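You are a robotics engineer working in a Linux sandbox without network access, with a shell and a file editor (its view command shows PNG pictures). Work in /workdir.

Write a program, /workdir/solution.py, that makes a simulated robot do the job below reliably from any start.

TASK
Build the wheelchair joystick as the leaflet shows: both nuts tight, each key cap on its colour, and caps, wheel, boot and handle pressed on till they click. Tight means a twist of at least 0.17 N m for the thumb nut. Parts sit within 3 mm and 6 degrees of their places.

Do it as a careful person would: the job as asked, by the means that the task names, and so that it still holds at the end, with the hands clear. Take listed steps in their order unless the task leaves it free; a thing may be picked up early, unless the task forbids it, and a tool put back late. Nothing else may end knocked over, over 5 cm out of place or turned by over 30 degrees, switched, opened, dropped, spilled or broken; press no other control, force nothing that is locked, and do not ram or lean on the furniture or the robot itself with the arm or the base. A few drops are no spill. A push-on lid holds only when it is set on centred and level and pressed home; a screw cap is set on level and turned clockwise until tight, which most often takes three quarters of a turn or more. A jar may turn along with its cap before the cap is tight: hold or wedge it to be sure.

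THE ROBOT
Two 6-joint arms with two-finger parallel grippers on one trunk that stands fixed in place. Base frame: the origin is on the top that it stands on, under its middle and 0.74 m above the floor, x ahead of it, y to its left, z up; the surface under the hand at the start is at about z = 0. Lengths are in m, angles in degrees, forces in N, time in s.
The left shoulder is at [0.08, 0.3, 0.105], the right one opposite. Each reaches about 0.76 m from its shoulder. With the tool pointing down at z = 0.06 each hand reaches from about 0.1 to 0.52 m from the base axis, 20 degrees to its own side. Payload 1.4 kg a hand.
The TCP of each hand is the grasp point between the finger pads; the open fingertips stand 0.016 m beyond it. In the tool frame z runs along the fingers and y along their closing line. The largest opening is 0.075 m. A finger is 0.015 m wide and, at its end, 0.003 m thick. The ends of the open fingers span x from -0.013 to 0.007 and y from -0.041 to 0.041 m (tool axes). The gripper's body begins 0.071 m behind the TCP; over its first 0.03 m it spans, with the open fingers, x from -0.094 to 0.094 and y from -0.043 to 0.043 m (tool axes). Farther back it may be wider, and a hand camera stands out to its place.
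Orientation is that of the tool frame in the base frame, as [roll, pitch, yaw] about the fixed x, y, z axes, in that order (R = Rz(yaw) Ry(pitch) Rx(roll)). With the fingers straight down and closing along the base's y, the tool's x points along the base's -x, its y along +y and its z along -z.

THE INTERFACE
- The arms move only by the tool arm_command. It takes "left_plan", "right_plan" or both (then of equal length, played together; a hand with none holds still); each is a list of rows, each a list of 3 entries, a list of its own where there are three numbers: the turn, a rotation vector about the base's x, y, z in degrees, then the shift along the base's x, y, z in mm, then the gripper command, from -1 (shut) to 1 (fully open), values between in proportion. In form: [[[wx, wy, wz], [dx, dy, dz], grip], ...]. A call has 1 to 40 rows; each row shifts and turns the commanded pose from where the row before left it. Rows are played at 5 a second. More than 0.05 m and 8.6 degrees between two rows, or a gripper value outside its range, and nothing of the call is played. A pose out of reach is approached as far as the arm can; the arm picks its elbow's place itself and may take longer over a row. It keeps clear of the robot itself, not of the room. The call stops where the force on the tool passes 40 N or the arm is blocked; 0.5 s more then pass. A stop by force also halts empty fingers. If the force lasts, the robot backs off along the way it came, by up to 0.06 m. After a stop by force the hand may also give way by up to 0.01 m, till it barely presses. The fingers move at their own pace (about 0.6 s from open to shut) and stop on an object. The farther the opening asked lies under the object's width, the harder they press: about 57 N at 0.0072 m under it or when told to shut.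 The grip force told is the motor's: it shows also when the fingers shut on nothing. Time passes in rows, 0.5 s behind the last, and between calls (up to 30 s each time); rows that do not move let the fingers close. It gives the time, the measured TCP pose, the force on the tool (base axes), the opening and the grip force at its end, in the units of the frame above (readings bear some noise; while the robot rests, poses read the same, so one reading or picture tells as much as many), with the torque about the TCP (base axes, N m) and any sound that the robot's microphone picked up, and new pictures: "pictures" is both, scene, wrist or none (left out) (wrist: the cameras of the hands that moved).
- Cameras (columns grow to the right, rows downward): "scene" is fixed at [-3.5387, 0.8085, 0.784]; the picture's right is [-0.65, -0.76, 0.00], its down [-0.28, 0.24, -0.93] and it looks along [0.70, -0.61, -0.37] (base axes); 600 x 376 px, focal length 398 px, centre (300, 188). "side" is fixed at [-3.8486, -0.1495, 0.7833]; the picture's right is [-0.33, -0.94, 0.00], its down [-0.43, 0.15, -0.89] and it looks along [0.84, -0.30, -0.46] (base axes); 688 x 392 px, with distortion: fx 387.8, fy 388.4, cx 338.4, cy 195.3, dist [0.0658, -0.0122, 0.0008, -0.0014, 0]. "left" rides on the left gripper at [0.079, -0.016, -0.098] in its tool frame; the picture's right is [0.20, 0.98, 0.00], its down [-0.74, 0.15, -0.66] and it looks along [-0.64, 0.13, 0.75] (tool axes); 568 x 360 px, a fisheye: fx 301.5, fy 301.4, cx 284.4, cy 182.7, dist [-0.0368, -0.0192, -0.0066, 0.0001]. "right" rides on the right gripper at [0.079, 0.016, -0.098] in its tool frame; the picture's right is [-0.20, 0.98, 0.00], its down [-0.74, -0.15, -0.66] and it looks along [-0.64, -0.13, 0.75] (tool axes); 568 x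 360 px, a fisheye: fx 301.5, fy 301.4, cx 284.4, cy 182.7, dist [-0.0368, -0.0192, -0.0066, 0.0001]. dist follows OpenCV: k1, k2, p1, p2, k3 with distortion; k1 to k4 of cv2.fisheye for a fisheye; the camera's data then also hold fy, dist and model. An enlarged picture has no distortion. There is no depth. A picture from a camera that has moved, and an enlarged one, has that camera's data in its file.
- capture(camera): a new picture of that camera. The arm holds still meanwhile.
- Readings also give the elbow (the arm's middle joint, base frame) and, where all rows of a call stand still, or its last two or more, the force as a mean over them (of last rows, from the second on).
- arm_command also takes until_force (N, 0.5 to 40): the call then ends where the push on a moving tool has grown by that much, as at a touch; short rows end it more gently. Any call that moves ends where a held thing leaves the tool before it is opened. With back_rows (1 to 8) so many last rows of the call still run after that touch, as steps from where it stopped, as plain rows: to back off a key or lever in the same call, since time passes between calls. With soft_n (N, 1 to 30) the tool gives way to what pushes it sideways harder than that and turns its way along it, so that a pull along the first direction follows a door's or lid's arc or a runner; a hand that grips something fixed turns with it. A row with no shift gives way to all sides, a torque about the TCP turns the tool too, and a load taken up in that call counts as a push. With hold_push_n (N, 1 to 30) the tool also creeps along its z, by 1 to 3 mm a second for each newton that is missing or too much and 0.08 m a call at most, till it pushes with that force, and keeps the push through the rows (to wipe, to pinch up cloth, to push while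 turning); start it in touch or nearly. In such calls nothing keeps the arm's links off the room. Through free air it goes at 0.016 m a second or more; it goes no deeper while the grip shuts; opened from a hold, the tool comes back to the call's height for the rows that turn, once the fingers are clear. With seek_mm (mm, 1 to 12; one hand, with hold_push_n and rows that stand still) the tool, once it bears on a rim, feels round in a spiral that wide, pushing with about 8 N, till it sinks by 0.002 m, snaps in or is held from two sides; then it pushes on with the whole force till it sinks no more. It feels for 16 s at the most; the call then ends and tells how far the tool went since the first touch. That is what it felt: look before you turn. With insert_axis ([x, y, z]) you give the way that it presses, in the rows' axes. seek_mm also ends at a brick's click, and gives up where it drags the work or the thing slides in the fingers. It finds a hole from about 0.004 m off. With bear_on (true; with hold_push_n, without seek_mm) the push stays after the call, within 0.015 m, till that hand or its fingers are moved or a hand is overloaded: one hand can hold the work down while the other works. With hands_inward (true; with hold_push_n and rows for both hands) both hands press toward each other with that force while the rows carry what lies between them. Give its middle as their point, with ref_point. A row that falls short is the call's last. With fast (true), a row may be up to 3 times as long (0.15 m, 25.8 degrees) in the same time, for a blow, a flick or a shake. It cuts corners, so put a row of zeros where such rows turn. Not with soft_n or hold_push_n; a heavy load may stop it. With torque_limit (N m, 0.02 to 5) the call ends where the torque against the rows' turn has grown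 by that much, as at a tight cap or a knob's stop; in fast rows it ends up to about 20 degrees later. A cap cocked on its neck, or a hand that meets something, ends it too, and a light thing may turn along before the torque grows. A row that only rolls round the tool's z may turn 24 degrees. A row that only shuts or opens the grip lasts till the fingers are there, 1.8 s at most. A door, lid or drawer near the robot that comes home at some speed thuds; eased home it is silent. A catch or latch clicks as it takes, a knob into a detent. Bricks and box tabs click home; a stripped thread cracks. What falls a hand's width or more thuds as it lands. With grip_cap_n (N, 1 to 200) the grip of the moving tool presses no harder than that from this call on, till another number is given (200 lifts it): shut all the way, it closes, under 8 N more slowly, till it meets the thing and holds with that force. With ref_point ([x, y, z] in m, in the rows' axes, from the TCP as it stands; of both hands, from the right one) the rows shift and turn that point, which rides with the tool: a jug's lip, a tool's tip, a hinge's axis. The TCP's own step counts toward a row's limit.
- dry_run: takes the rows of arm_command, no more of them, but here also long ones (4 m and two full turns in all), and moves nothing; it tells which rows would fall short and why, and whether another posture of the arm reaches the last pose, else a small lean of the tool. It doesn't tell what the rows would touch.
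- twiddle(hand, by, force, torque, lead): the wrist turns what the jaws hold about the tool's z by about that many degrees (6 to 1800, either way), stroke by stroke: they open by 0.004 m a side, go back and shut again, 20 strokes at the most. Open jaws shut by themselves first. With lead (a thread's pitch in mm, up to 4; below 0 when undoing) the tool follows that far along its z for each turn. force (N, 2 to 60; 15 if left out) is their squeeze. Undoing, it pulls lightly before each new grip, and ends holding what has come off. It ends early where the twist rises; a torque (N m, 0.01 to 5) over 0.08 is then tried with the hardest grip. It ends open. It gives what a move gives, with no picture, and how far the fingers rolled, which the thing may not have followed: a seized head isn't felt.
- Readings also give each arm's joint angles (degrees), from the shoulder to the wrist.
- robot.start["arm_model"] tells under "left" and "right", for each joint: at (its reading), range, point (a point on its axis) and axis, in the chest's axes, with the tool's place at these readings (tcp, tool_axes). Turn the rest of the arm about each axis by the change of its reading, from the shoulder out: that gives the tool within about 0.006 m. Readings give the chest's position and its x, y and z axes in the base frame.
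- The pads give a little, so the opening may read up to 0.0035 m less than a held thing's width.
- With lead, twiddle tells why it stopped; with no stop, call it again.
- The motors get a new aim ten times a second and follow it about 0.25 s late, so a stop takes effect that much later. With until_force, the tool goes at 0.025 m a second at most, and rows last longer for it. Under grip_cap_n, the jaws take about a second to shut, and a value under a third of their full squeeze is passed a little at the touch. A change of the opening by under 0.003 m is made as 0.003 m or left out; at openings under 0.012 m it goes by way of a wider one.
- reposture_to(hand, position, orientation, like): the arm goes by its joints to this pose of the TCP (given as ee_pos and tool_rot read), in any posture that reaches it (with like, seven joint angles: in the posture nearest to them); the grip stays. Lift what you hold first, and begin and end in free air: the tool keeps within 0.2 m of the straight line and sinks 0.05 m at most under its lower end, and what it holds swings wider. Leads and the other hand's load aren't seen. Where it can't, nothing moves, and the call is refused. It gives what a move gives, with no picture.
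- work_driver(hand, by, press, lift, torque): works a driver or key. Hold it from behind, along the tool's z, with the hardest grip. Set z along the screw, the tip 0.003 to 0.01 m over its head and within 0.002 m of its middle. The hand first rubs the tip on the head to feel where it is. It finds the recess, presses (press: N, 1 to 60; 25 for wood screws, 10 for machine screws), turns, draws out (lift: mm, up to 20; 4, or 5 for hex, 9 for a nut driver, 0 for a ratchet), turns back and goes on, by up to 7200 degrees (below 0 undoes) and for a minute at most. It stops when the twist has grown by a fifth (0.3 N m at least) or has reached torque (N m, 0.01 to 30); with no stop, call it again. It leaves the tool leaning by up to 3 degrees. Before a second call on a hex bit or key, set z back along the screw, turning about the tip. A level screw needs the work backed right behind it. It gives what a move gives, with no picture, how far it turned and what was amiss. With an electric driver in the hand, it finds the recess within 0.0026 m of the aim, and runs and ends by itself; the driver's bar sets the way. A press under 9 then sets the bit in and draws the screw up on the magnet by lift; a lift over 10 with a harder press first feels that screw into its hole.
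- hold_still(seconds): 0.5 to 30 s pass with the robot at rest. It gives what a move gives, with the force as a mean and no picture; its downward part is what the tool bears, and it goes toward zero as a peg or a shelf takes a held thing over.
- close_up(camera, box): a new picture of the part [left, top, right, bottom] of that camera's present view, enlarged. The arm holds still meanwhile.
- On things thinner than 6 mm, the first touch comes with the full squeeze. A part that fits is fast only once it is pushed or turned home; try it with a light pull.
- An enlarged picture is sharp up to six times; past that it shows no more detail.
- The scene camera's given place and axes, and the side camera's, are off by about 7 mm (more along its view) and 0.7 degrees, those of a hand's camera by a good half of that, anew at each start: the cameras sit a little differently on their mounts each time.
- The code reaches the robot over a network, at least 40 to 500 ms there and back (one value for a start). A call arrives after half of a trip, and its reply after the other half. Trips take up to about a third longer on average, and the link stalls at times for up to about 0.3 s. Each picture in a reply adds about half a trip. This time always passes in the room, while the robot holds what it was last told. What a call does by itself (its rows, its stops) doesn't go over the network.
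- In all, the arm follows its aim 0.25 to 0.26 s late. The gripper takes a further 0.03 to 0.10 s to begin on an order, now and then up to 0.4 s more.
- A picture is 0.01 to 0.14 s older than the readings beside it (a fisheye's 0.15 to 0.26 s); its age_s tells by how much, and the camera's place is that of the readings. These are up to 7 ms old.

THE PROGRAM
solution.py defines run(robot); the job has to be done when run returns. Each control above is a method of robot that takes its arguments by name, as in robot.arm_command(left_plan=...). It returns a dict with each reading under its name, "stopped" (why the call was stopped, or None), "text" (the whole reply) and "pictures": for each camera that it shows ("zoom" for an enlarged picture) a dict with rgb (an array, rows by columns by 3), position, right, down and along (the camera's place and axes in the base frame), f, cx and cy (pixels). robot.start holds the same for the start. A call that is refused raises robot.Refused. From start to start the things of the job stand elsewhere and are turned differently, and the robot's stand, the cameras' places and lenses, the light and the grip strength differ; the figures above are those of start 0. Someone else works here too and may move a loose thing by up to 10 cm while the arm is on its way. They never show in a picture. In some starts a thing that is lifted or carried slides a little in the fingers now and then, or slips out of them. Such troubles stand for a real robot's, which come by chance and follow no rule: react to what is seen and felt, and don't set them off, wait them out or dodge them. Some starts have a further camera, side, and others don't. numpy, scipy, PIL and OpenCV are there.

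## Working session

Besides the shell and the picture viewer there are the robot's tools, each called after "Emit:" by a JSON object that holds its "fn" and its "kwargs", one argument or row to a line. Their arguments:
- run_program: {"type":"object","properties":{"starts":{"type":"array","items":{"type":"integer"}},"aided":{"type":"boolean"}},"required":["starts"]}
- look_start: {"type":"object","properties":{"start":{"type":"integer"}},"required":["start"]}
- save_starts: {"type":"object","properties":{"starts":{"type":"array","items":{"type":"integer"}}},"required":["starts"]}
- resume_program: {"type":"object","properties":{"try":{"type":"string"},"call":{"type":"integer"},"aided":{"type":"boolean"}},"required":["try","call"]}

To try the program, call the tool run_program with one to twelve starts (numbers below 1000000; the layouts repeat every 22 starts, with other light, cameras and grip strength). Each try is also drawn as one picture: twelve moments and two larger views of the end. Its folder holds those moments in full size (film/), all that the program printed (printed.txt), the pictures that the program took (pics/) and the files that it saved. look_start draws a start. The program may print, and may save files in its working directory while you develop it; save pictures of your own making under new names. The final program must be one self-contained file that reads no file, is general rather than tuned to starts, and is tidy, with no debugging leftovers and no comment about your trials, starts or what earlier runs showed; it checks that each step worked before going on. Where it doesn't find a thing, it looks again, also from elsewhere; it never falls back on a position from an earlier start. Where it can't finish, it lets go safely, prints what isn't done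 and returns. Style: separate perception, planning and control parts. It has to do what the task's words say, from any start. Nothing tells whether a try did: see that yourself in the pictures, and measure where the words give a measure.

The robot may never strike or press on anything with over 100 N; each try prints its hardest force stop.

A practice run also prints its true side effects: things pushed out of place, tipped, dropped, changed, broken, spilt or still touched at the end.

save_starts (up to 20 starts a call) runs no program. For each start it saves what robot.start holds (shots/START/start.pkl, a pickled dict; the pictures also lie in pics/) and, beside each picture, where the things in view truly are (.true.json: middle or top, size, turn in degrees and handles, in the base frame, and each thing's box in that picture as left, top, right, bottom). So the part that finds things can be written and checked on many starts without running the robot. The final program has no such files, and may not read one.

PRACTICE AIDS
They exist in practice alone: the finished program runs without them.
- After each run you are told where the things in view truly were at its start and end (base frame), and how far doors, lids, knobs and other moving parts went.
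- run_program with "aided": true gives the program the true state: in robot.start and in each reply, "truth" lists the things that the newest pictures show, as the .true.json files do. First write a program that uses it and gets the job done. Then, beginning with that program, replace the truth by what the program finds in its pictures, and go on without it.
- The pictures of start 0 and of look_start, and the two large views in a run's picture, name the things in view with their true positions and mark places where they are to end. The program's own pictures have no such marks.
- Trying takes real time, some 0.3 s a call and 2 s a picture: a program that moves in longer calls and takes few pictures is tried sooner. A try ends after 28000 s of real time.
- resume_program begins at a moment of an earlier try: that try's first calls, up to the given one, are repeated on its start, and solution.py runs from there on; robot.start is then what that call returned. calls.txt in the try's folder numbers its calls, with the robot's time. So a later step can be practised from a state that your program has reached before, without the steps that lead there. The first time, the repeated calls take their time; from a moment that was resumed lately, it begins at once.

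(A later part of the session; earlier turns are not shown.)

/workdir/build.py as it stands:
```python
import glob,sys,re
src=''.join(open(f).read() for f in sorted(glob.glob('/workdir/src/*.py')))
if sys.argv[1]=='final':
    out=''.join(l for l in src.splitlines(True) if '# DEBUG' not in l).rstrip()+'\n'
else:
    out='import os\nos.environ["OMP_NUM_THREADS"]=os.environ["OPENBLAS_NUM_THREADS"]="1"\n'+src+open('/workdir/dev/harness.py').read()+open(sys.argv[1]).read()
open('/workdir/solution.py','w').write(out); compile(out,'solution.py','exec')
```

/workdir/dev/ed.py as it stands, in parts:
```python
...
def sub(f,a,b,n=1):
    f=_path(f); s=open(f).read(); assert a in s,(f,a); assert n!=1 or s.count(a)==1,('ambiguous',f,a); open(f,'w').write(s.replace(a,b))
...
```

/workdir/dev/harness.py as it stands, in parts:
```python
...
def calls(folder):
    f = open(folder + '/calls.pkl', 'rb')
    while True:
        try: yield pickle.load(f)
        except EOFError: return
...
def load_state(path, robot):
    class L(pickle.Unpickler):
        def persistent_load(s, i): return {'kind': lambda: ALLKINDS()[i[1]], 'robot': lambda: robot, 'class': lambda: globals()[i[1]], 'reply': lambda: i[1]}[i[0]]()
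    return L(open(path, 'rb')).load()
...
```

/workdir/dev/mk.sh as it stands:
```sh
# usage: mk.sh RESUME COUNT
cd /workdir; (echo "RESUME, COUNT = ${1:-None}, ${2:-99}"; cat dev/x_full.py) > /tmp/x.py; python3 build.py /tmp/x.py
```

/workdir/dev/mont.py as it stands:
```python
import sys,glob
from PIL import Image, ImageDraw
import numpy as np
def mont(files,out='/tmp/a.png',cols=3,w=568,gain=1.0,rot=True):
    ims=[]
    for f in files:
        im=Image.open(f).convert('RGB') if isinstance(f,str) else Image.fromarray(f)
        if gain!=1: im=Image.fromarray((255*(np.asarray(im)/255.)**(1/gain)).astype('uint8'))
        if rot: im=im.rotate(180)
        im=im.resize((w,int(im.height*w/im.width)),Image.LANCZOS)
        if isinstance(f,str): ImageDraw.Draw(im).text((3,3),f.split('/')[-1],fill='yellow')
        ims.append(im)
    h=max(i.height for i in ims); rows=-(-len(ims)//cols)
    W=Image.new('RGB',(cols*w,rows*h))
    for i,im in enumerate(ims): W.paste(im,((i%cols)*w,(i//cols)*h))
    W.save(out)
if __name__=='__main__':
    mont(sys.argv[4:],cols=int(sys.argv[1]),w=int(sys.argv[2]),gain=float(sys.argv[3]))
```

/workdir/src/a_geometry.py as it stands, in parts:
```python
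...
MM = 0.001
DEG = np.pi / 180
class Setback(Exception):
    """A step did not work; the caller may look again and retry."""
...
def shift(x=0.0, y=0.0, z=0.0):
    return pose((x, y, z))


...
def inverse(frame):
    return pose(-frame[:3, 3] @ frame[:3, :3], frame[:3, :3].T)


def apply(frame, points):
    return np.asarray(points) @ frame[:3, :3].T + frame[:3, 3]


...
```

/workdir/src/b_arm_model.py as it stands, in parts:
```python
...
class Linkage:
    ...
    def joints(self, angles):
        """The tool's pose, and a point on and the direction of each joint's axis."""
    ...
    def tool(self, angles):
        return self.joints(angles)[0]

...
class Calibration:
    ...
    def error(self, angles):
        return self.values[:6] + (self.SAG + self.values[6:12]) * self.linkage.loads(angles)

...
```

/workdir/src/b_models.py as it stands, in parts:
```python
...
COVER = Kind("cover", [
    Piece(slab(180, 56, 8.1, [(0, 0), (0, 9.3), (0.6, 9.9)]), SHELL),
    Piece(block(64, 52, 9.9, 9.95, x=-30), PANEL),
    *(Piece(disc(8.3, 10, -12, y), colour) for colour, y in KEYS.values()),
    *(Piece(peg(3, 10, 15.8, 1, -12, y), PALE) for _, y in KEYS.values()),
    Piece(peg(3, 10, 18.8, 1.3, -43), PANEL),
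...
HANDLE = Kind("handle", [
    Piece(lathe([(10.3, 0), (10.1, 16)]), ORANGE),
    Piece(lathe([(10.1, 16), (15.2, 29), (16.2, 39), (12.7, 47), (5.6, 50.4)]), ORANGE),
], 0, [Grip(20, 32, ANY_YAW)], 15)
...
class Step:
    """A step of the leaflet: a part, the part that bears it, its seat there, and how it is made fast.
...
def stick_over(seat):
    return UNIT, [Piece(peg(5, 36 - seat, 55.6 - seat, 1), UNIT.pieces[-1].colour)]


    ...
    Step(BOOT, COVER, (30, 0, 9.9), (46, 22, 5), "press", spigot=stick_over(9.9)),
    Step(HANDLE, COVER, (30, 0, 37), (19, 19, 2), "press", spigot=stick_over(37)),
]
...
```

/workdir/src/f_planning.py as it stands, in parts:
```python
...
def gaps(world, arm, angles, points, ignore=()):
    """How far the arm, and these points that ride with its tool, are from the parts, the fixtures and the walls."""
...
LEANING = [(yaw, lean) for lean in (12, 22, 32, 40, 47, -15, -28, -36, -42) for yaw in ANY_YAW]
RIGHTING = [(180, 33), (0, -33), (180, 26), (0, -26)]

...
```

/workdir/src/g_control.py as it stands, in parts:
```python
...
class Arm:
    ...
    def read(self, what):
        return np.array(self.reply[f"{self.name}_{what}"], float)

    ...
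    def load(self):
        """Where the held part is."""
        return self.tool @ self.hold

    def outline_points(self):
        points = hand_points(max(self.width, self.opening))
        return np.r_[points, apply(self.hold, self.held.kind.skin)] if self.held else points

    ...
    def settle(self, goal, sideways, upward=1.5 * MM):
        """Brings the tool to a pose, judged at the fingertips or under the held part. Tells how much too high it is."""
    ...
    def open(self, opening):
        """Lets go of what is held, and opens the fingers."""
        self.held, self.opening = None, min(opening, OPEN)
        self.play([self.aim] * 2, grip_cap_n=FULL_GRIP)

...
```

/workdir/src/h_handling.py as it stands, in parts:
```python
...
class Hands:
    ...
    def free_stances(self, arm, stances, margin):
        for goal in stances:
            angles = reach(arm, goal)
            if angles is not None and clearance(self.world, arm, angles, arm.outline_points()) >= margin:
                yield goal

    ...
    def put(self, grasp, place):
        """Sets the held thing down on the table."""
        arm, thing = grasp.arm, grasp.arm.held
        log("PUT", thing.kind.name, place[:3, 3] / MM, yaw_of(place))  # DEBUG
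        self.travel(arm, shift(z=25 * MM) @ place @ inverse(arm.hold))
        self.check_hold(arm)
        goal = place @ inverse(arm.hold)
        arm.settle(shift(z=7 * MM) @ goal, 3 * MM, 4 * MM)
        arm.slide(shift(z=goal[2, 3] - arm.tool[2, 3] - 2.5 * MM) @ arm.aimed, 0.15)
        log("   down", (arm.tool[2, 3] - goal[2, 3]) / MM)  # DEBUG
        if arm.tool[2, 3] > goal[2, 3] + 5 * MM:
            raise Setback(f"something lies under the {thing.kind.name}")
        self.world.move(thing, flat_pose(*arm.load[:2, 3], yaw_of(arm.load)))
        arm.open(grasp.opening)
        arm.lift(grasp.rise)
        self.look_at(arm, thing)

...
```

```bash
cd /workdir && cat dev/env.py | head -80; cat src/b_arm_model.py
```

```text
import os
os.environ['OMP_NUM_THREADS']=os.environ['OPENBLAS_NUM_THREADS']='1'
import glob,pickle,sys,time,json
for _f in sorted(glob.glob('/workdir/src/*.py')): exec(compile(open(_f).read(),_f,'exec'))
exec(open('/workdir/dev/harness.py').read())
exec(open('/workdir/dev/mont.py').read().split('if __name__')[0]); exec(open('/workdir/dev/plot.py').read())
np.set_printoptions(precision=2,suppress=True,linewidth=200)
def toolpose(r,h): return pose(r[h+'_ee_pos'],Rotation.from_euler('xyz',r[h+'_tool_rot'],degrees=True).as_matrix())
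def rectify(pic,frame,xr,yr,ppm=6,grid=10,gain=1.8):
    xs=np.arange(xr[0],xr[1],1/ppm); ys=np.arange(yr[1],yr[0],-1/ppm); X,Y=np.meshgrid(xs,ys)
    uv=pic.pixels(apply(frame,np.c_[X.ravel(),Y.ravel(),0*X.ravel()]*MM)).reshape(*X.shape,2).astype('float32')
    im=cv2.remap(pic.rgb,uv,None,cv2.INTER_CUBIC); im=(255*(im/255.)**(1/gain)).astype('uint8'); o=im.copy()
    for x in np.arange(np.ceil(xr[0]/grid)*grid,xr[1],grid):
        u=int(round((x-xr[0])*ppm)); cv2.line(o,(u,0),(u,9999),(0,255,255),1); cv2.putText(im,f'{x:.0f}',(u+1,10),0,0.33,(255,255,0))
    for y in np.arange(np.ceil(yr[0]/grid)*grid,yr[1],grid):
        u=int(round((yr[1]-y)*ppm)); cv2.line(o,(0,u),(9999,u),(0,255,255),1); cv2.putText(im,f'{y:.0f}',(0,u-1),0,0.33,(255,255,0))
    return cv2.addWeighted(im,0.75,o,0.25,0)
def states(folder): return sorted(glob.glob(folder+'/state_*.pkl'),key=lambda p:int(p.split('_')[-1][:-4]))
def state_before(folder,n): return load_state([p for p in states(folder) if int(p.split('_')[-1][:-4])<=n][-1],None)
def pics_at(folder,ns,job=None):
    """pictures of the given calls, placed with the run's calibration"""
    out={}; first=int(open(folder+'/log.txt').readline().split(']')[0][1:]); first=0 if first<5 else first
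    for n,(name,k,r) in enumerate(calls(folder),first):
        if n in ns:
            job=job or state_before(folder,max(ns)); arm=getattr(job,k['camera']); p=Picture(list(r['pictures'].values())[0])
            arm.reply=dict(last); arm.reply.update(r)
            p.calibration,p.opening,p.told_tool=arm.calibration,arm.width,arm.told; arm.calibration.place(p); weigh_light(p); p.truth=r.get('truth'); out[n]=p
        if name in('arm_command','start'): last={a:b for a,b in r.items() if a!='pictures'}
        if n>=max(ns): break
    return out
def looks(folder,pattern):
    import re
    return [int(m[1]) for l in open(folder+'/log.txt') for m in [re.match(r'\[(\d+)\]\s+'+pattern,l)] if m]

def survey_pics(folder):
    f=states(folder)[0]; job=load_state(f,None); n=int(f.split('_')[-1][:-4])
    ns=[i for i,(name,k,r) in zip(range(n+1),calls(folder)) if name=='capture']
    return job,list(pics_at(folder,ns,job).values())
SURVEYS={int(d.split('start')[1]):d for d in sorted(glob.glob('/workdir/runs/03[02]_*'))}
def survey_state(s):
    job=load_state(states(SURVEYS[s])[0],None); w=job.world
    if s==17: c=w.part(CASE); c.pose=c.pose@about('z',180)
    for t in w.things:
        if t.lost and s==5: t.pose=shift(*(w.part(BOOT).pose[:3,3]+turn((0,0,-1.09*DEG))@np.array([0.244-0.267,-0.339+0.396,0]))); t.lost=False
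    return job
def draw_world(w,px=380,title=''):
    im=np.full((int(0.82*px),int(1.5*px),3),90,'uint8')
    P=lambda p:np.int32(np.c_[(0.65-np.atleast_2d(p)[:,1])*px,(0.76-np.atleast_2d(p)[:,0])*px])
    q=P(w.places[w.bare]); q=q[(q[:,0]>=0)&(q[:,0]<im.shape[1])&(q[:,1]>=0)&(q[:,1]<im.shape[0])]; im[q[:,1],q[:,0]]=235
    for pcs,f in w.fixtures:
        for pc in pcs: cv2.polylines(im,[cv2.convexHull(P(apply(f,pc.points)))],True,(255,0,255))
    for a in w.arms:
        for r in (0.165,0.43): cv2.circle(im,tuple(P(a.linkage.base)[0]),int(r*px),(170,170,255))
    for t in w.things:
        for pc in t.kind.pieces: cv2.fillConvexPoly(im,cv2.convexHull(P(apply(t.pose,pc.points))),tuple(float(v) for v in np.clip(pc.colour*170,0,255)))
    cv2.putText(im,title,(3,18),0,0.7,(255,0,0),2)
    return im
def sheet(ims,cols=3,out='/tmp/a.png'):
    ims=ims+[ims[0]*0]*(-len(ims)%cols)
    cv2.imwrite(out,np.vstack([np.hstack(ims[i:i+cols]) for i in range(0,len(ims),cols)])[...,::-1])
DOWN = pose(rotation=np.diag([-1.0, 1.0, -1.0]))


class Linkage:
    """An arm's joints: base turn, shoulder, elbow, wrist pitch, wrist sway and roll, all in radians."""

    BORNE = np.array([12.0, 9.0, 6.0, 9.0]) * (np.arange(4) >= np.c_[[0, 0, 1, 2, 3, 3]])

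    def __init__(self, model, chest):
        point, axis = np.array(model["point"]) + chest, np.array(model["axis"])
        tool = pose(np.array(model["tcp"]) + chest, square_up(np.array(model["tool_axes"]).T))
        self.base = np.array([point[0, 0], point[0, 1], point[1, 2]])
        self.shoulder = np.linalg.norm(point[1] - self.base)
        self.upper, self.fore = np.linalg.norm(point[3] - point[1]), np.linalg.norm(point[4] - point[3])
        self.crank = (model["at"][1] + model["at"][3]) * DEG - np.arccos((point[4, 2] - point[3, 2]) / self.fore)
        along = unit(np.cross(axis[4], axis[5]))
        drop = along * ((point[5] - point[4]) @ along)
        self.drop = np.linalg.norm(drop)
        self.wrist = apply(inverse(tool), point[4] + drop) * (1, 0, 1)
        limits = np.array(model["range"])[[0, 1, 3, 4, 5, 6]]
        limits[0] = np.sort(limits[0] * np.sign(axis[0, 2]))
        limits[4] -= 90
        self.limits = limits * DEG

    def joints(self, angles):
        """The tool's pose, and a point on and the direction of each joint's axis."""
        heading = turn((0, 0, angles[0]))
        pitches = np.cumsum(angles[1:4]) - (0, self.crank, 0)
        links = np.c_[np.sin(pitches), np.zeros(3), np.cos(pitches)] * [[self.upper], [self.fore], [self.drop]]
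        points = self.base + np.cumsum(np.r_[[(0, 0, 0), (self.shoulder, 0, 0)], links, [(0, 0, 0)]], 0) @ heading.T
        pitched = heading @ turn((0, pitches[2] - np.pi, 0))
        rotation = pitched @ turn((angles[4], 0, 0)) @ DOWN[:3, :3] @ turn((0, 0, angles[5]))
        axes = np.array([(0, 0, 1), heading[:, 1], heading[:, 1], heading[:, 1], pitched[:, 0], rotation[:, 2]])
        return pose(points[5] - rotation @ self.wrist, rotation), points, axes

    def tool(self, angles):
        return self.joints(angles)[0]

    def angles(self, tool):
        """The joint angles for a tool pose, or None if it is too far away. Joint limits are not heeded."""
        wrist = apply(tool, self.wrist) - self.base
        heading = np.arctan2(wrist[1], wrist[0])
        local = turn((0, 0, -heading)) @ tool[:3, :3]
        sway, pitch = np.arcsin(np.clip(local[1, 2], -1, 1)), np.arctan2(-local[0, 2], -local[2, 2])
        roll = np.arctan2(local[1, 0], local[1, 1])
        out = np.hypot(wrist[0], wrist[1]) - self.shoulder + self.drop * np.sin(pitch)
        up = wrist[2] + self.drop * np.cos(pitch)
        cosine = (out ** 2 + up ** 2 - self.upper ** 2 - self.fore ** 2) / (2 * self.upper * self.fore)
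        if abs(cosine) > 0.995:
            return None
        bend = np.arccos(cosine)
        shoulder = np.arctan2(out, up) - np.arctan2(self.fore * np.sin(bend), self.upper + self.fore * cosine)
        return np.array([heading, shoulder, bend + self.crank, pitch + np.pi - shoulder - bend - self.crank, sway, roll])

    def loads(self, angles):
        """A rough measure of the weight that each joint bears, in N m."""
        tool, points, axes = self.joints(angles)
        centres = np.r_[(points[1:4] + points[2:5]) / 2, [apply(tool, (-0.035, 0, -0.12))]]
        moments = self.BORNE @ centres - self.BORNE.sum(1, keepdims=True) * points
        return axes[:, 1] * moments[:, 0] - axes[:, 0] * moments[:, 1]


class Calibration:
    """How an arm truly stands for given motor readings: joint offsets, sag, the lean of its foot, the camera's seat."""

    GIVE = 1 / np.array([80.0, 80.0, 80.0, 10.0, 10.0, 10.0])
    SAG = np.array([0.0, 0.04, 0.13, 0.43, 1.35, 0.0]) * DEG
    SPREAD = np.r_[np.full(6, 2.5 * DEG), np.array([0.001, 0.03, 0.06, 0.15, 0.3, 0.001]) * DEG,
                   np.repeat([0.3 * DEG, 1.5 * MM], 3)]
    SHARED_SPREAD = np.r_[np.zeros(12), 1.5 * DEG, 1.5 * DEG, 0, 0, 0, 5 * MM]

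    def __init__(self, linkage, mount):
        self.linkage = linkage
        self.told_mount = self.mount = self.seen_mount = mount
        self.mount_information = np.diag(np.repeat([0.4 * DEG, 4 * MM], 3) ** -2)
        self.values, self.foot = np.zeros(18), np.eye(4)
        self.table_colour = None

    def adjust(self, step):
        self.values, self.mount = self.values + step[:18], nudge(self.mount, step[18:])
        self.foot = nudge(np.eye(4), self.values[12:])

    def error(self, angles):
        return self.values[:6] + (self.SAG + self.values[6:12]) * self.linkage.loads(angles)

    def true_tool(self, angles):
        return self.foot @ self.linkage.tool(angles + self.error(angles))

    def motor_angles(self, tool):
        """The motor angles that bring the true tool to a pose, or None."""
        angles = self.linkage.angles(inverse(self.foot) @ tool)
        return None if angles is None else angles - self.error(angles - self.values[:6])

    def pushing(self, angles, force):
        """The motor angles to aim for so that the tool stays where it is and presses with a force vector."""
        tool, points, axes = self.linkage.joints(angles)
        return angles + np.cross(axes, tool[:3, 3] - points) @ force * (self.GIVE + self.SAG + self.values[6:12])

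    def angles_of(self, picture):
        return self.linkage.angles(picture.told @ inverse(self.told_mount))

    def place(self, picture):
        picture.camera = self.true_tool(self.angles_of(picture)) @ self.mount

    def camera_slopes(self, angles, play):
        """The camera's pose, and how it moves with the values and with its seat."""
        tool, points, axes = self.linkage.joints(angles + self.error(angles) + play)
        camera = tool @ self.mount
        joints = np.c_[axes, np.cross(axes, camera[:3, 3] - points)].T
        return self.foot @ camera, np.c_[joints, joints * self.linkage.loads(angles), carried(camera[:3, 3]),
                                         np.kron(np.eye(2), tool[:3, :3])]
```

```bash
cd /workdir && cat > /tmp/t.py <<'E'
exec(open('/workdir/dev/env.py').read())
job=load_state('runs/031_start6/state_754.pkl',None); w=job.world; arm=job.left
for n,(name,k,r) in enumerate(calls('runs/033_start6'),754):
    if name=='arm_command' and 'left_plan' in k and 786<=n<=835:
        arm.reply=r
        a=arm.angles; tool,j,ax=arm.linkage.joints(a+arm.calibration.error(a))
        lf=[(t['centre'],t['yaw']) for t in r.get('truth',[]) if 'leaflet' in t['name']]
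        print(n,(a/DEG).round(),'elbow',j[2]/MM,'wrist',j[4]/MM,'tcp',tool[:3,3]/MM,np.array(gaps(w,arm,a,arm.outline_points()))/MM,lf)
    if n>835: break
for pcs,f in w.leaflet: print(apply(f,pcs[0].points)/MM)
E
python3 /tmp/t.py; grep -n "TRUTH" runs/031_start6/log.txt | grep -v -E "stick|joystick c|nut|cap|wheel|boot|board" | head; python3 - <<'E'
import pickle
f=open('/workdir/runs/031_start6/calls.pkl','rb'); n=0; last=None
while True:
    try: name,k,r=pickle.load(f)
    except EOFError: break
    lf=[(t['centre'],t['yaw']) for t in (r.get('truth',[]) if isinstance(r,dict) else []) if 'leaflet' in t['name']]
    if lf and lf!=last: print(n,name,list(k)[:1],lf); last=lf
    if lf: seen=n
    n+=1
print('last seen',seen,n)
E
```

```text
786 [-53.  55.  43.  56. -28.  38.] elbow [198.53 105.39 252.79] wrist [ 361.18 -122.97  205.37] tcp [ 346.82 -173.92   41.69] [ 44.01  50.   332.11] [([0.486, 0.078, 0.133], -45.0)]
788 [-40.  52.  53.  84. -50. -78.] elbow [234.   148.06 263.81] wrist [413.37  -8.47 183.45] tcp [ 295.37 -103.48  101.97] [ 50.    49.25 241.6 ] [([0.486, 0.078, 0.133], -45.0)]
789 [-40.  52.  60.  76. -50. -79.] elbow [234.37 147.81 263.23] wrist [412.22  -7.31 150.16] tcp [ 295.8  -103.93   68.29] [ 50.    34.03 241.1 ] [([0.486, 0.078, 0.133], -45.0)]
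791 [-38.  59.  58.  78. -58. -72.] elbow [254.07 144.3  236.88] wrist [427.43   5.31 103.94] tcp [302.21 -97.56  46.23] [ 50.   -10.31 218.46] [([0.486, 0.078, 0.133], -45.0)]
792 [-38.  59.  59.  77. -58. -72.] elbow [254.48 143.92 235.91] wrist [427.37   5.25 100.04] tcp [302.18 -97.63  42.31] [ 50.   -11.99 218.47] [([0.486, 0.078, 0.133], -45.0)]
793 [-38.  59.  59.  78. -58. -72.] elbow [254.45 144.16 236.2 ] wrist [426.96   5.99 100.28] tcp [301.45 -96.69  42.89] [ 50.   -12.33 218.31] [([0.486, 0.078, 0.133], -45.0)]
794 [-35.  56.  57.  87. -57. -67.] elbow [256.9  158.68 247.46] wrist [435.97  30.24 133.59] tcp [310.09 -72.7   77.49] [ 50.   -22.13 194.08] [([0.489, 0.086, 0.133], -43.0)]
796 [-34.  56.  57.  87. -57. -67.] elbow [256.98 158.71 247.39] wrist [436.08  30.34 133.59] tcp [310.19 -72.6   77.49] [ 50.   -22.27 193.92] [([0.489, 0.086, 0.133], -43.0)]
798 [-55. -31. 125.  78.  -8. -62.] elbow [ -3.08 393.71 333.07] wrist [140.35 180.41 301.11] tcp [ 97.86 155.65 136.27] [ 50.    50.   297.95] [([0.489, 0.086, 0.133], -43.0)]
801 [-74. -29. 105.  83.  15. -16.] elbow [ 32.93 403.22 336.6 ] wrist [ 95.89 162.92 385.03] tcp [142.01 159.01 219.35] [ 50.    49.29 293.89] [([0.489, 0.086, 0.133], -43.0)]
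804 [-56. -18. 115.  77.  -6. -27.] elbow [ 26.87 350.3  356.53] wrist [167.58 136.24 310.02] tcp [132.52 145.84 141.88] [ 50.   50.  325.3] [([0.489, 0.086, 0.133], -43.0)]
807 [-47. -19. 118.  73.  -3.  66.] elbow [ 16.44 348.35 354.93] wrist [190.25 155.03 300.26] tcp [223.4  181.51 133.55] [ 50.    42.99 210.08] [([0.489, 0.086, 0.133], -43.0)]
810 [-30. -28. 104.  84. -27.  17.] elbow [-25.52 352.47 339.99] wrist [185.66 222.65 382.01] tcp [165.7  174.57 218.06] [ 50.    50.   258.93] [([0.489, 0.086, 0.133], -43.0)]
813 [-51. -18. 115.  77.  -5.  27.] elbow [ 23.55 346.05 357.  ] wrist [182.27 145.1  310.15] tcp [180.4  177.12 141.15] [ 50.    50.   259.68] [([0.489, 0.086, 0.133], -43.0)]
817 [-50.  30.  81.  51. -34.  57.] elbow [157.13 179.46 332.08] wrist [326.26 -30.26 225.45] tcp [300.32 -78.86  62.48] [ 50.    48.19 299.22] [([0.489, 0.086, 0.133], -43.0)]
819 [-50.  32.  79.  53. -35.  61.] elbow [163.43 173.58 326.8 ] wrist [332.14 -32.48 217.25] tcp [302.5  -79.93  54.58] [ 50.    43.44 297.03] [([0.489, 0.086, 0.133], -43.0)]
820 [-50.  34.  81.  49. -35.  61.] elbow [167.66 164.31 320.1 ] wrist [331.45 -41.95 192.63] tcp [301.23 -89.41  30.07] [ 50.    38.67 303.48] [([0.489, 0.086, 0.133], -43.0)]
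821 [-51.  34.  84.  46. -35.  60.] elbow [166.7  163.68 320.17] wrist [327.22 -41.23 181.  ] tcp [296.23 -88.02  18.4 ] [ 50.    35.36 306.26] [([0.489, 0.086, 0.133], -43.0)]
822 [-51.  35.  83.  46. -34.  60.] elbow [166.29 163.07 320.01] wrist [326.89 -43.68 184.67] tcp [297.76 -89.84  21.54] [ 50.    37.68 306.45] [([0.489, 0.086, 0.133], -43.0)]
823 [-51.  34.  83.  46. -34.  59.] elbow [166.24 163.35 320.19] wrist [327.04 -43.34 184.26] tcp [298.15 -89.95  21.21] [ 50.    37.28 306.24] [([0.489, 0.086, 0.133], -43.0)]
825 [-50.  33.  80.  52. -34.  60.] elbow [164.88 169.17 323.93] wrist [330.49 -37.27 207.16] tcp [300.84 -81.94  43.71] [ 50.    41.38 299.54] [([0.489, 0.086, 0.133], -43.0)]
827 [-41.  50.  60.  76. -49. -65.] elbow [229.18 148.96 269.26] wrist [407.07  -9.76 162.33] tcp [285.03 -95.84  76.96] [ 50.    45.56 247.49] [([0.489, 0.086, 0.133], -43.0)]
828 [-40.  52.  61.  76. -51. -78.] elbow [236.19 148.51 262.  ] wrist [413.87  -4.16 144.2 ] tcp [ 296.41 -101.35   64.53] [ 50.    27.52 237.31] [([0.489, 0.086, 0.133], -43.0)]
830 [-39.  55.  61.  74. -52. -78.] elbow [241.25 145.64 253.96] wrist [416.86  -3.82 124.68] tcp [ 298.36 -101.53   47.22] [ 50.    15.66 234.18] [([0.489, 0.086, 0.133], -43.0)]
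831 [-39.  55.  62.  72. -52. -78.] elbow [241.69 145.32 253.17] wrist [416.45  -3.36 118.55] tcp [ 297.99 -101.52   41.6 ] [ 50.    12.79 234.08] [([0.489, 0.086, 0.133], -43.0)]
832 [-39.  55.  62.  73. -52. -78.] elbow [242.15 144.91 252.24] wrist [416.56  -3.49 117.15] tcp [ 297.85 -101.37   40.23] [ 50.    12.05 234.06] [([0.489, 0.086, 0.133], -43.0)]
833 [-37.  56.  52.  85. -52. -74.] elbow [248.94 150.83 250.  ] wrist [431.15   7.07 155.46] tcp [311.25 -90.55  80.07] [ 50.    11.03 214.83] [([0.489, 0.086, 0.133], -43.0)]
[[ 263.38  159.29    0.  ]
 [ 358.71  256.29  268.  ]
 [ 402.86  301.22    0.  ]
 [ 566.25 -138.34    0.  ]
 [ 661.57  -41.33  268.  ]
 [ 705.73    3.6     0.  ]]
0 start [] [([0.486, 0.078, 0.133], -45.0)]
last seen 852 853
```

```bash
cd /workdir && cat dev/ed.py dev/simall.sh && cat > /tmp/e.py <<'E'
exec(open('/workdir/dev/ed.py').read())
sub('b_models.py','Step(HANDLE, COVER, (30, 0, 37), (19, 19, 2), "press", spigot=stick_over(37)),','Step(HANDLE, COVER, (30, 0, 40), (16, 15.6, 1), "press", spigot=stick_over(40)),')
sub('f_planning.py','RIGHTING = [(180, 33), (0, -33), (180, 26), (0, -26)]','RIGHTING = [(0, lean) for lean in (-33, -39, -27)]  # The camera then sees the part from its side.')
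sub('h_handling.py','''        goal = place @ inverse(arm.hold)
        arm.settle(shift(z=7 * MM)''','''        goal = place @ inverse(arm.hold)
        if not any(True for _ in self.free_stances(arm, [shift(z=3 * MM) @ goal], -2 * MM)):
            raise Setback(f"the {thing.kind.name} has shifted too far to be set down here")
        arm.settle(shift(z=7 * MM)''')
E
python3 /tmp/e.py; cat dev/sim.py
```

```text
def _path(f): return f if f.startswith(('/','src','dev')) else '/workdir/src/'+f
def sub(f,a,b,n=1):
    f=_path(f); s=open(f).read(); assert a in s,(f,a); assert n!=1 or s.count(a)==1,('ambiguous',f,a); open(f,'w').write(s.replace(a,b))
def between(f,a,b,new):
    f=_path(f); s=open(f).read(); i=s.index(a); j=s.index(b,i+1) if b else len(s); open(f,'w').write(s[:i]+new+s[j:])
cd /workdir; (timeout 570 python3 dev/sim.py 0 1 2 3 4 5 6 7 8 9 > /tmp/s1.txt 2>&1 & timeout 570 python3 dev/sim.py 10 11 12 13 14 15 16 17 18 19 > /tmp/s2.txt 2>&1; wait); cat /tmp/s1.txt /tmp/s2.txt
exec(open('/workdir/dev/env.py').read())
_LOG['quiet']=True
class Sim(Job):
    def set(s,arm,tool): arm.aim=arm.linkage.tool(reach(arm,tool,0.0))
    def travel(s,arm,goal,margin=MARGIN):
        path=next(iter(routes(s.world,arm,goal,margin)),None)
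        if path is None: raise Setback('no way '+arm.name)
        arm.aim=arm.linkage.tool(path[-1]); arm.parked=False
    def can_take(s,thing,grasp):
        s.make_way_for(grasp.arm); return True
    def take(s,thing,grasp):
        a=grasp.arm; s.approach(thing,grasp); s.set(a,levelled(thing.pose)@grasp.tool); a.held,a.hold,a.opening=thing,inverse(grasp.tool),0; a.lift(0.028)
        s.out.append(f"{thing.kind.name.split()[0 if 'cap' in thing.kind.name else -1]}:{a.name[0]}{grasp.lean}"+(f"!{c:.1f}" if (c:=grasp_cost(s.world,thing,grasp,thing.pose))>3 else ''))
    def put(s,grasp,place):
        a=grasp.arm; s.travel(a,shift(z=0.025)@place@inverse(a.hold)); s.set(a,place@inverse(a.hold)); t=a.held; a.held=None; s.world.move(t,place); a.opening=grasp.opening; a.lift(grasp.rise)
        b,r,y=polar(s.right,place); s.out[-1]+=f">({b:.0f},{r:.2f})"
    def do(s,step):
        if step.kind.long: s.right.opening=OPEN; s.make_way_for(s.right); s.come_beside(step, inverse(step.kind.grips[0].tool(0)) @ shift(z=-8 * MM))
        t=s.fetch(step); a=s.right; seat=s.world.part(step.host).pose@step.seat
        s.come_beside(step,a.hold)
        for h in (step.clear+0.005,0):
            if reach(a,seat@shift(z=h)@inverse(a.hold),0.0) is None: raise Setback('seat unreachable')
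        s.set(a,seat@inverse(a.hold)); t.pose,t.built,a.held=seat,True,None; a.opening=step.kind.grips[0].width+0.01; a.lift(step.kind.high[2]-step.kind.grips[0].tips[2]+0.014)
        if s.out[-1].endswith(':r0'): s.out.pop()
class SimArm(Arm):
    told=property(lambda s:s.aim); width=property(lambda s:s.opening if not s.held else s.held.kind.grips[0].width)
    def follow(s,path,pace=1,rest=3): s.aim=s.linkage.tool(path[-1]); s.parked=False
def simulate(job,name):
    job.__class__=Sim; job.out=[]; t0=time.time()
    for a in job.arms: a.__class__=SimArm
    try:
        for step in STEPS: job.place_case(); job.do(step)
        res='ok'
    except Setback as e: res='FAIL '+str(e)
    b,r,y=polar(job.right,job.world.part(CASE).pose)
    print(name,res,f'{time.time()-t0:.0f}s bench({b:.0f},{r:.2f},{y:.0f})',' '.join(job.out),flush=True)
    return res
if __name__=='__main__':
    for s in map(int,sys.argv[1:]): simulate(survey_state(s),s)
```

```bash
cd /workdir && python3 - <<'E'
exec(open('/workdir/dev/ed.py').read())
sub('h_handling.py','if not any(True for _ in self.free_stances(arm, [shift(z=3 * MM) @ goal], -2 * MM)):','if not list(self.free_stances(arm, [shift(z=3 * MM) @ goal], -2 * MM)):')
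E
sh dev/simall.sh
```

```text
0 ok 32s bench(-51,0.29,0) case:r0>(-51,0.29) nut:r-36!3.3>(16,0.30) handle:r0>(16,0.30) handle:r-33>(16,0.30)
1 ok 28s bench(-45,0.28,0) case:r0>(-45,0.28) board:l40>(76,0.30) cover:l0>(76,0.32) handle:r0>(40,0.30) handle:r-27>(40,0.30)
2 ok 35s bench(-51,0.30,10) case:r0>(-51,0.30) board:r-15>(-12,0.34) unit:l0>(80,0.36) handle:r12>(0,0.30) handle:r-27>(0,0.30)
3 ok 20s bench(-33,0.30,0) case:r0>(-33,0.30) cover:l0>(72,0.30) handle:r0>(-68,0.30) handle:r-33>(-68,0.30)
4 ok 14s bench(33,0.27,10) case:r0>(33,0.27) handle:r-33>(-60,0.30)
5 ok 46s bench(33,0.27,0) case:r0>(33,0.27) board:r0>(-16,0.30) unit:r40>(-16,0.30) cover:l0>(72,0.30) nut:r-42!3.0>(-16,0.30) handle:r0>(-8,0.30) handle:r-27>(-8,0.30)
6 ok 29s bench(-48,0.31,10) case:r0>(-48,0.31) board:r0>(52,0.28) handle:r0>(20,0.30) handle:r-27>(20,0.30)
7 ok 23s bench(-42,0.30,10) case:r0>(-42,0.30) boot:r32>(-12,0.30) handle:r-33>(4,0.30)
8 ok 28s bench(-15,0.30,0) case:r0>(-15,0.30) board:r0>(36,0.30) cover:l0>(40,0.30) handle:r0>(-56,0.30) handle:r-33>(-56,0.30)
9 ok 28s bench(-45,0.30,0) case:r0>(-45,0.30) board:r0>(28,0.30) handle:r0>(-12,0.30) handle:r-33>(-12,0.30)
10 ok 33s bench(-21,0.29,0) case:r0>(-21,0.29) board:r-36>(60,0.24) nut:r32>(28,0.30) handle:r0>(8,0.30) handle:r-33>(8,0.30)
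11 ok 35s bench(-54,0.29,0) case:r0>(-54,0.29) board:r-15>(72,0.32) handle:r0>(16,0.30) handle:r-27>(16,0.30)
12 ok 36s bench(-3,0.29,0) case:r0>(-3,0.29) board:l0>(52,0.32) unit:l-36>(76,0.34) cover:l0>(48,0.36) nut:l0>(64,0.30) yellow:l0>(56,0.30) boot:l0>(48,0.30) handle:r-27>(32,0.30)
13 ok 16s bench(-27,0.29,0) case:r0>(-27,0.29) cover:l0>(64,0.34) handle:r-33>(28,0.30)
14 ok 22s bench(-30,0.28,10) case:r0>(-30,0.28) board:l0>(56,0.30) unit:l0>(60,0.30) cover:l0>(60,0.32) handle:r0>(-4,0.30) handle:r-27>(-4,0.30)
15 ok 41s bench(-27,0.29,10) case:r0>(-27,0.29) board:l0>(60,0.32) cover:l0>(72,0.34) wheel:r-28>(76,0.30) boot:l0>(60,0.30) handle:r0>(16,0.30) handle:r-27>(16,0.30)
16 ok 29s bench(-18,0.30,-10) case:r0>(-18,0.30) board:l0>(72,0.34) handle:r0>(44,0.30) handle:r-27>(44,0.30)
17 ok 32s bench(-27,0.30,-20) case:r0>(-27,0.30) board:r0>(-56,0.30) yellow:r32>(-4,0.30) handle:r0>(-52,0.30) handle:r-33>(-52,0.30)
18 ok 46s bench(-12,0.29,0) case:r40>(-12,0.29) board:l0>(68,0.32) unit:l0>(68,0.30) cover:l0>(64,0.32) handle:r-15>(68,0.30) handle:r-33>(68,0.30)
19 ok 20s bench(-18,0.29,0) case:r0>(-18,0.29) nut:r32>(4,0.30) handle:r-33>(-40,0.30)
```

```bash
cd /workdir && sh dev/mk.sh
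```

```text
(no output)
```

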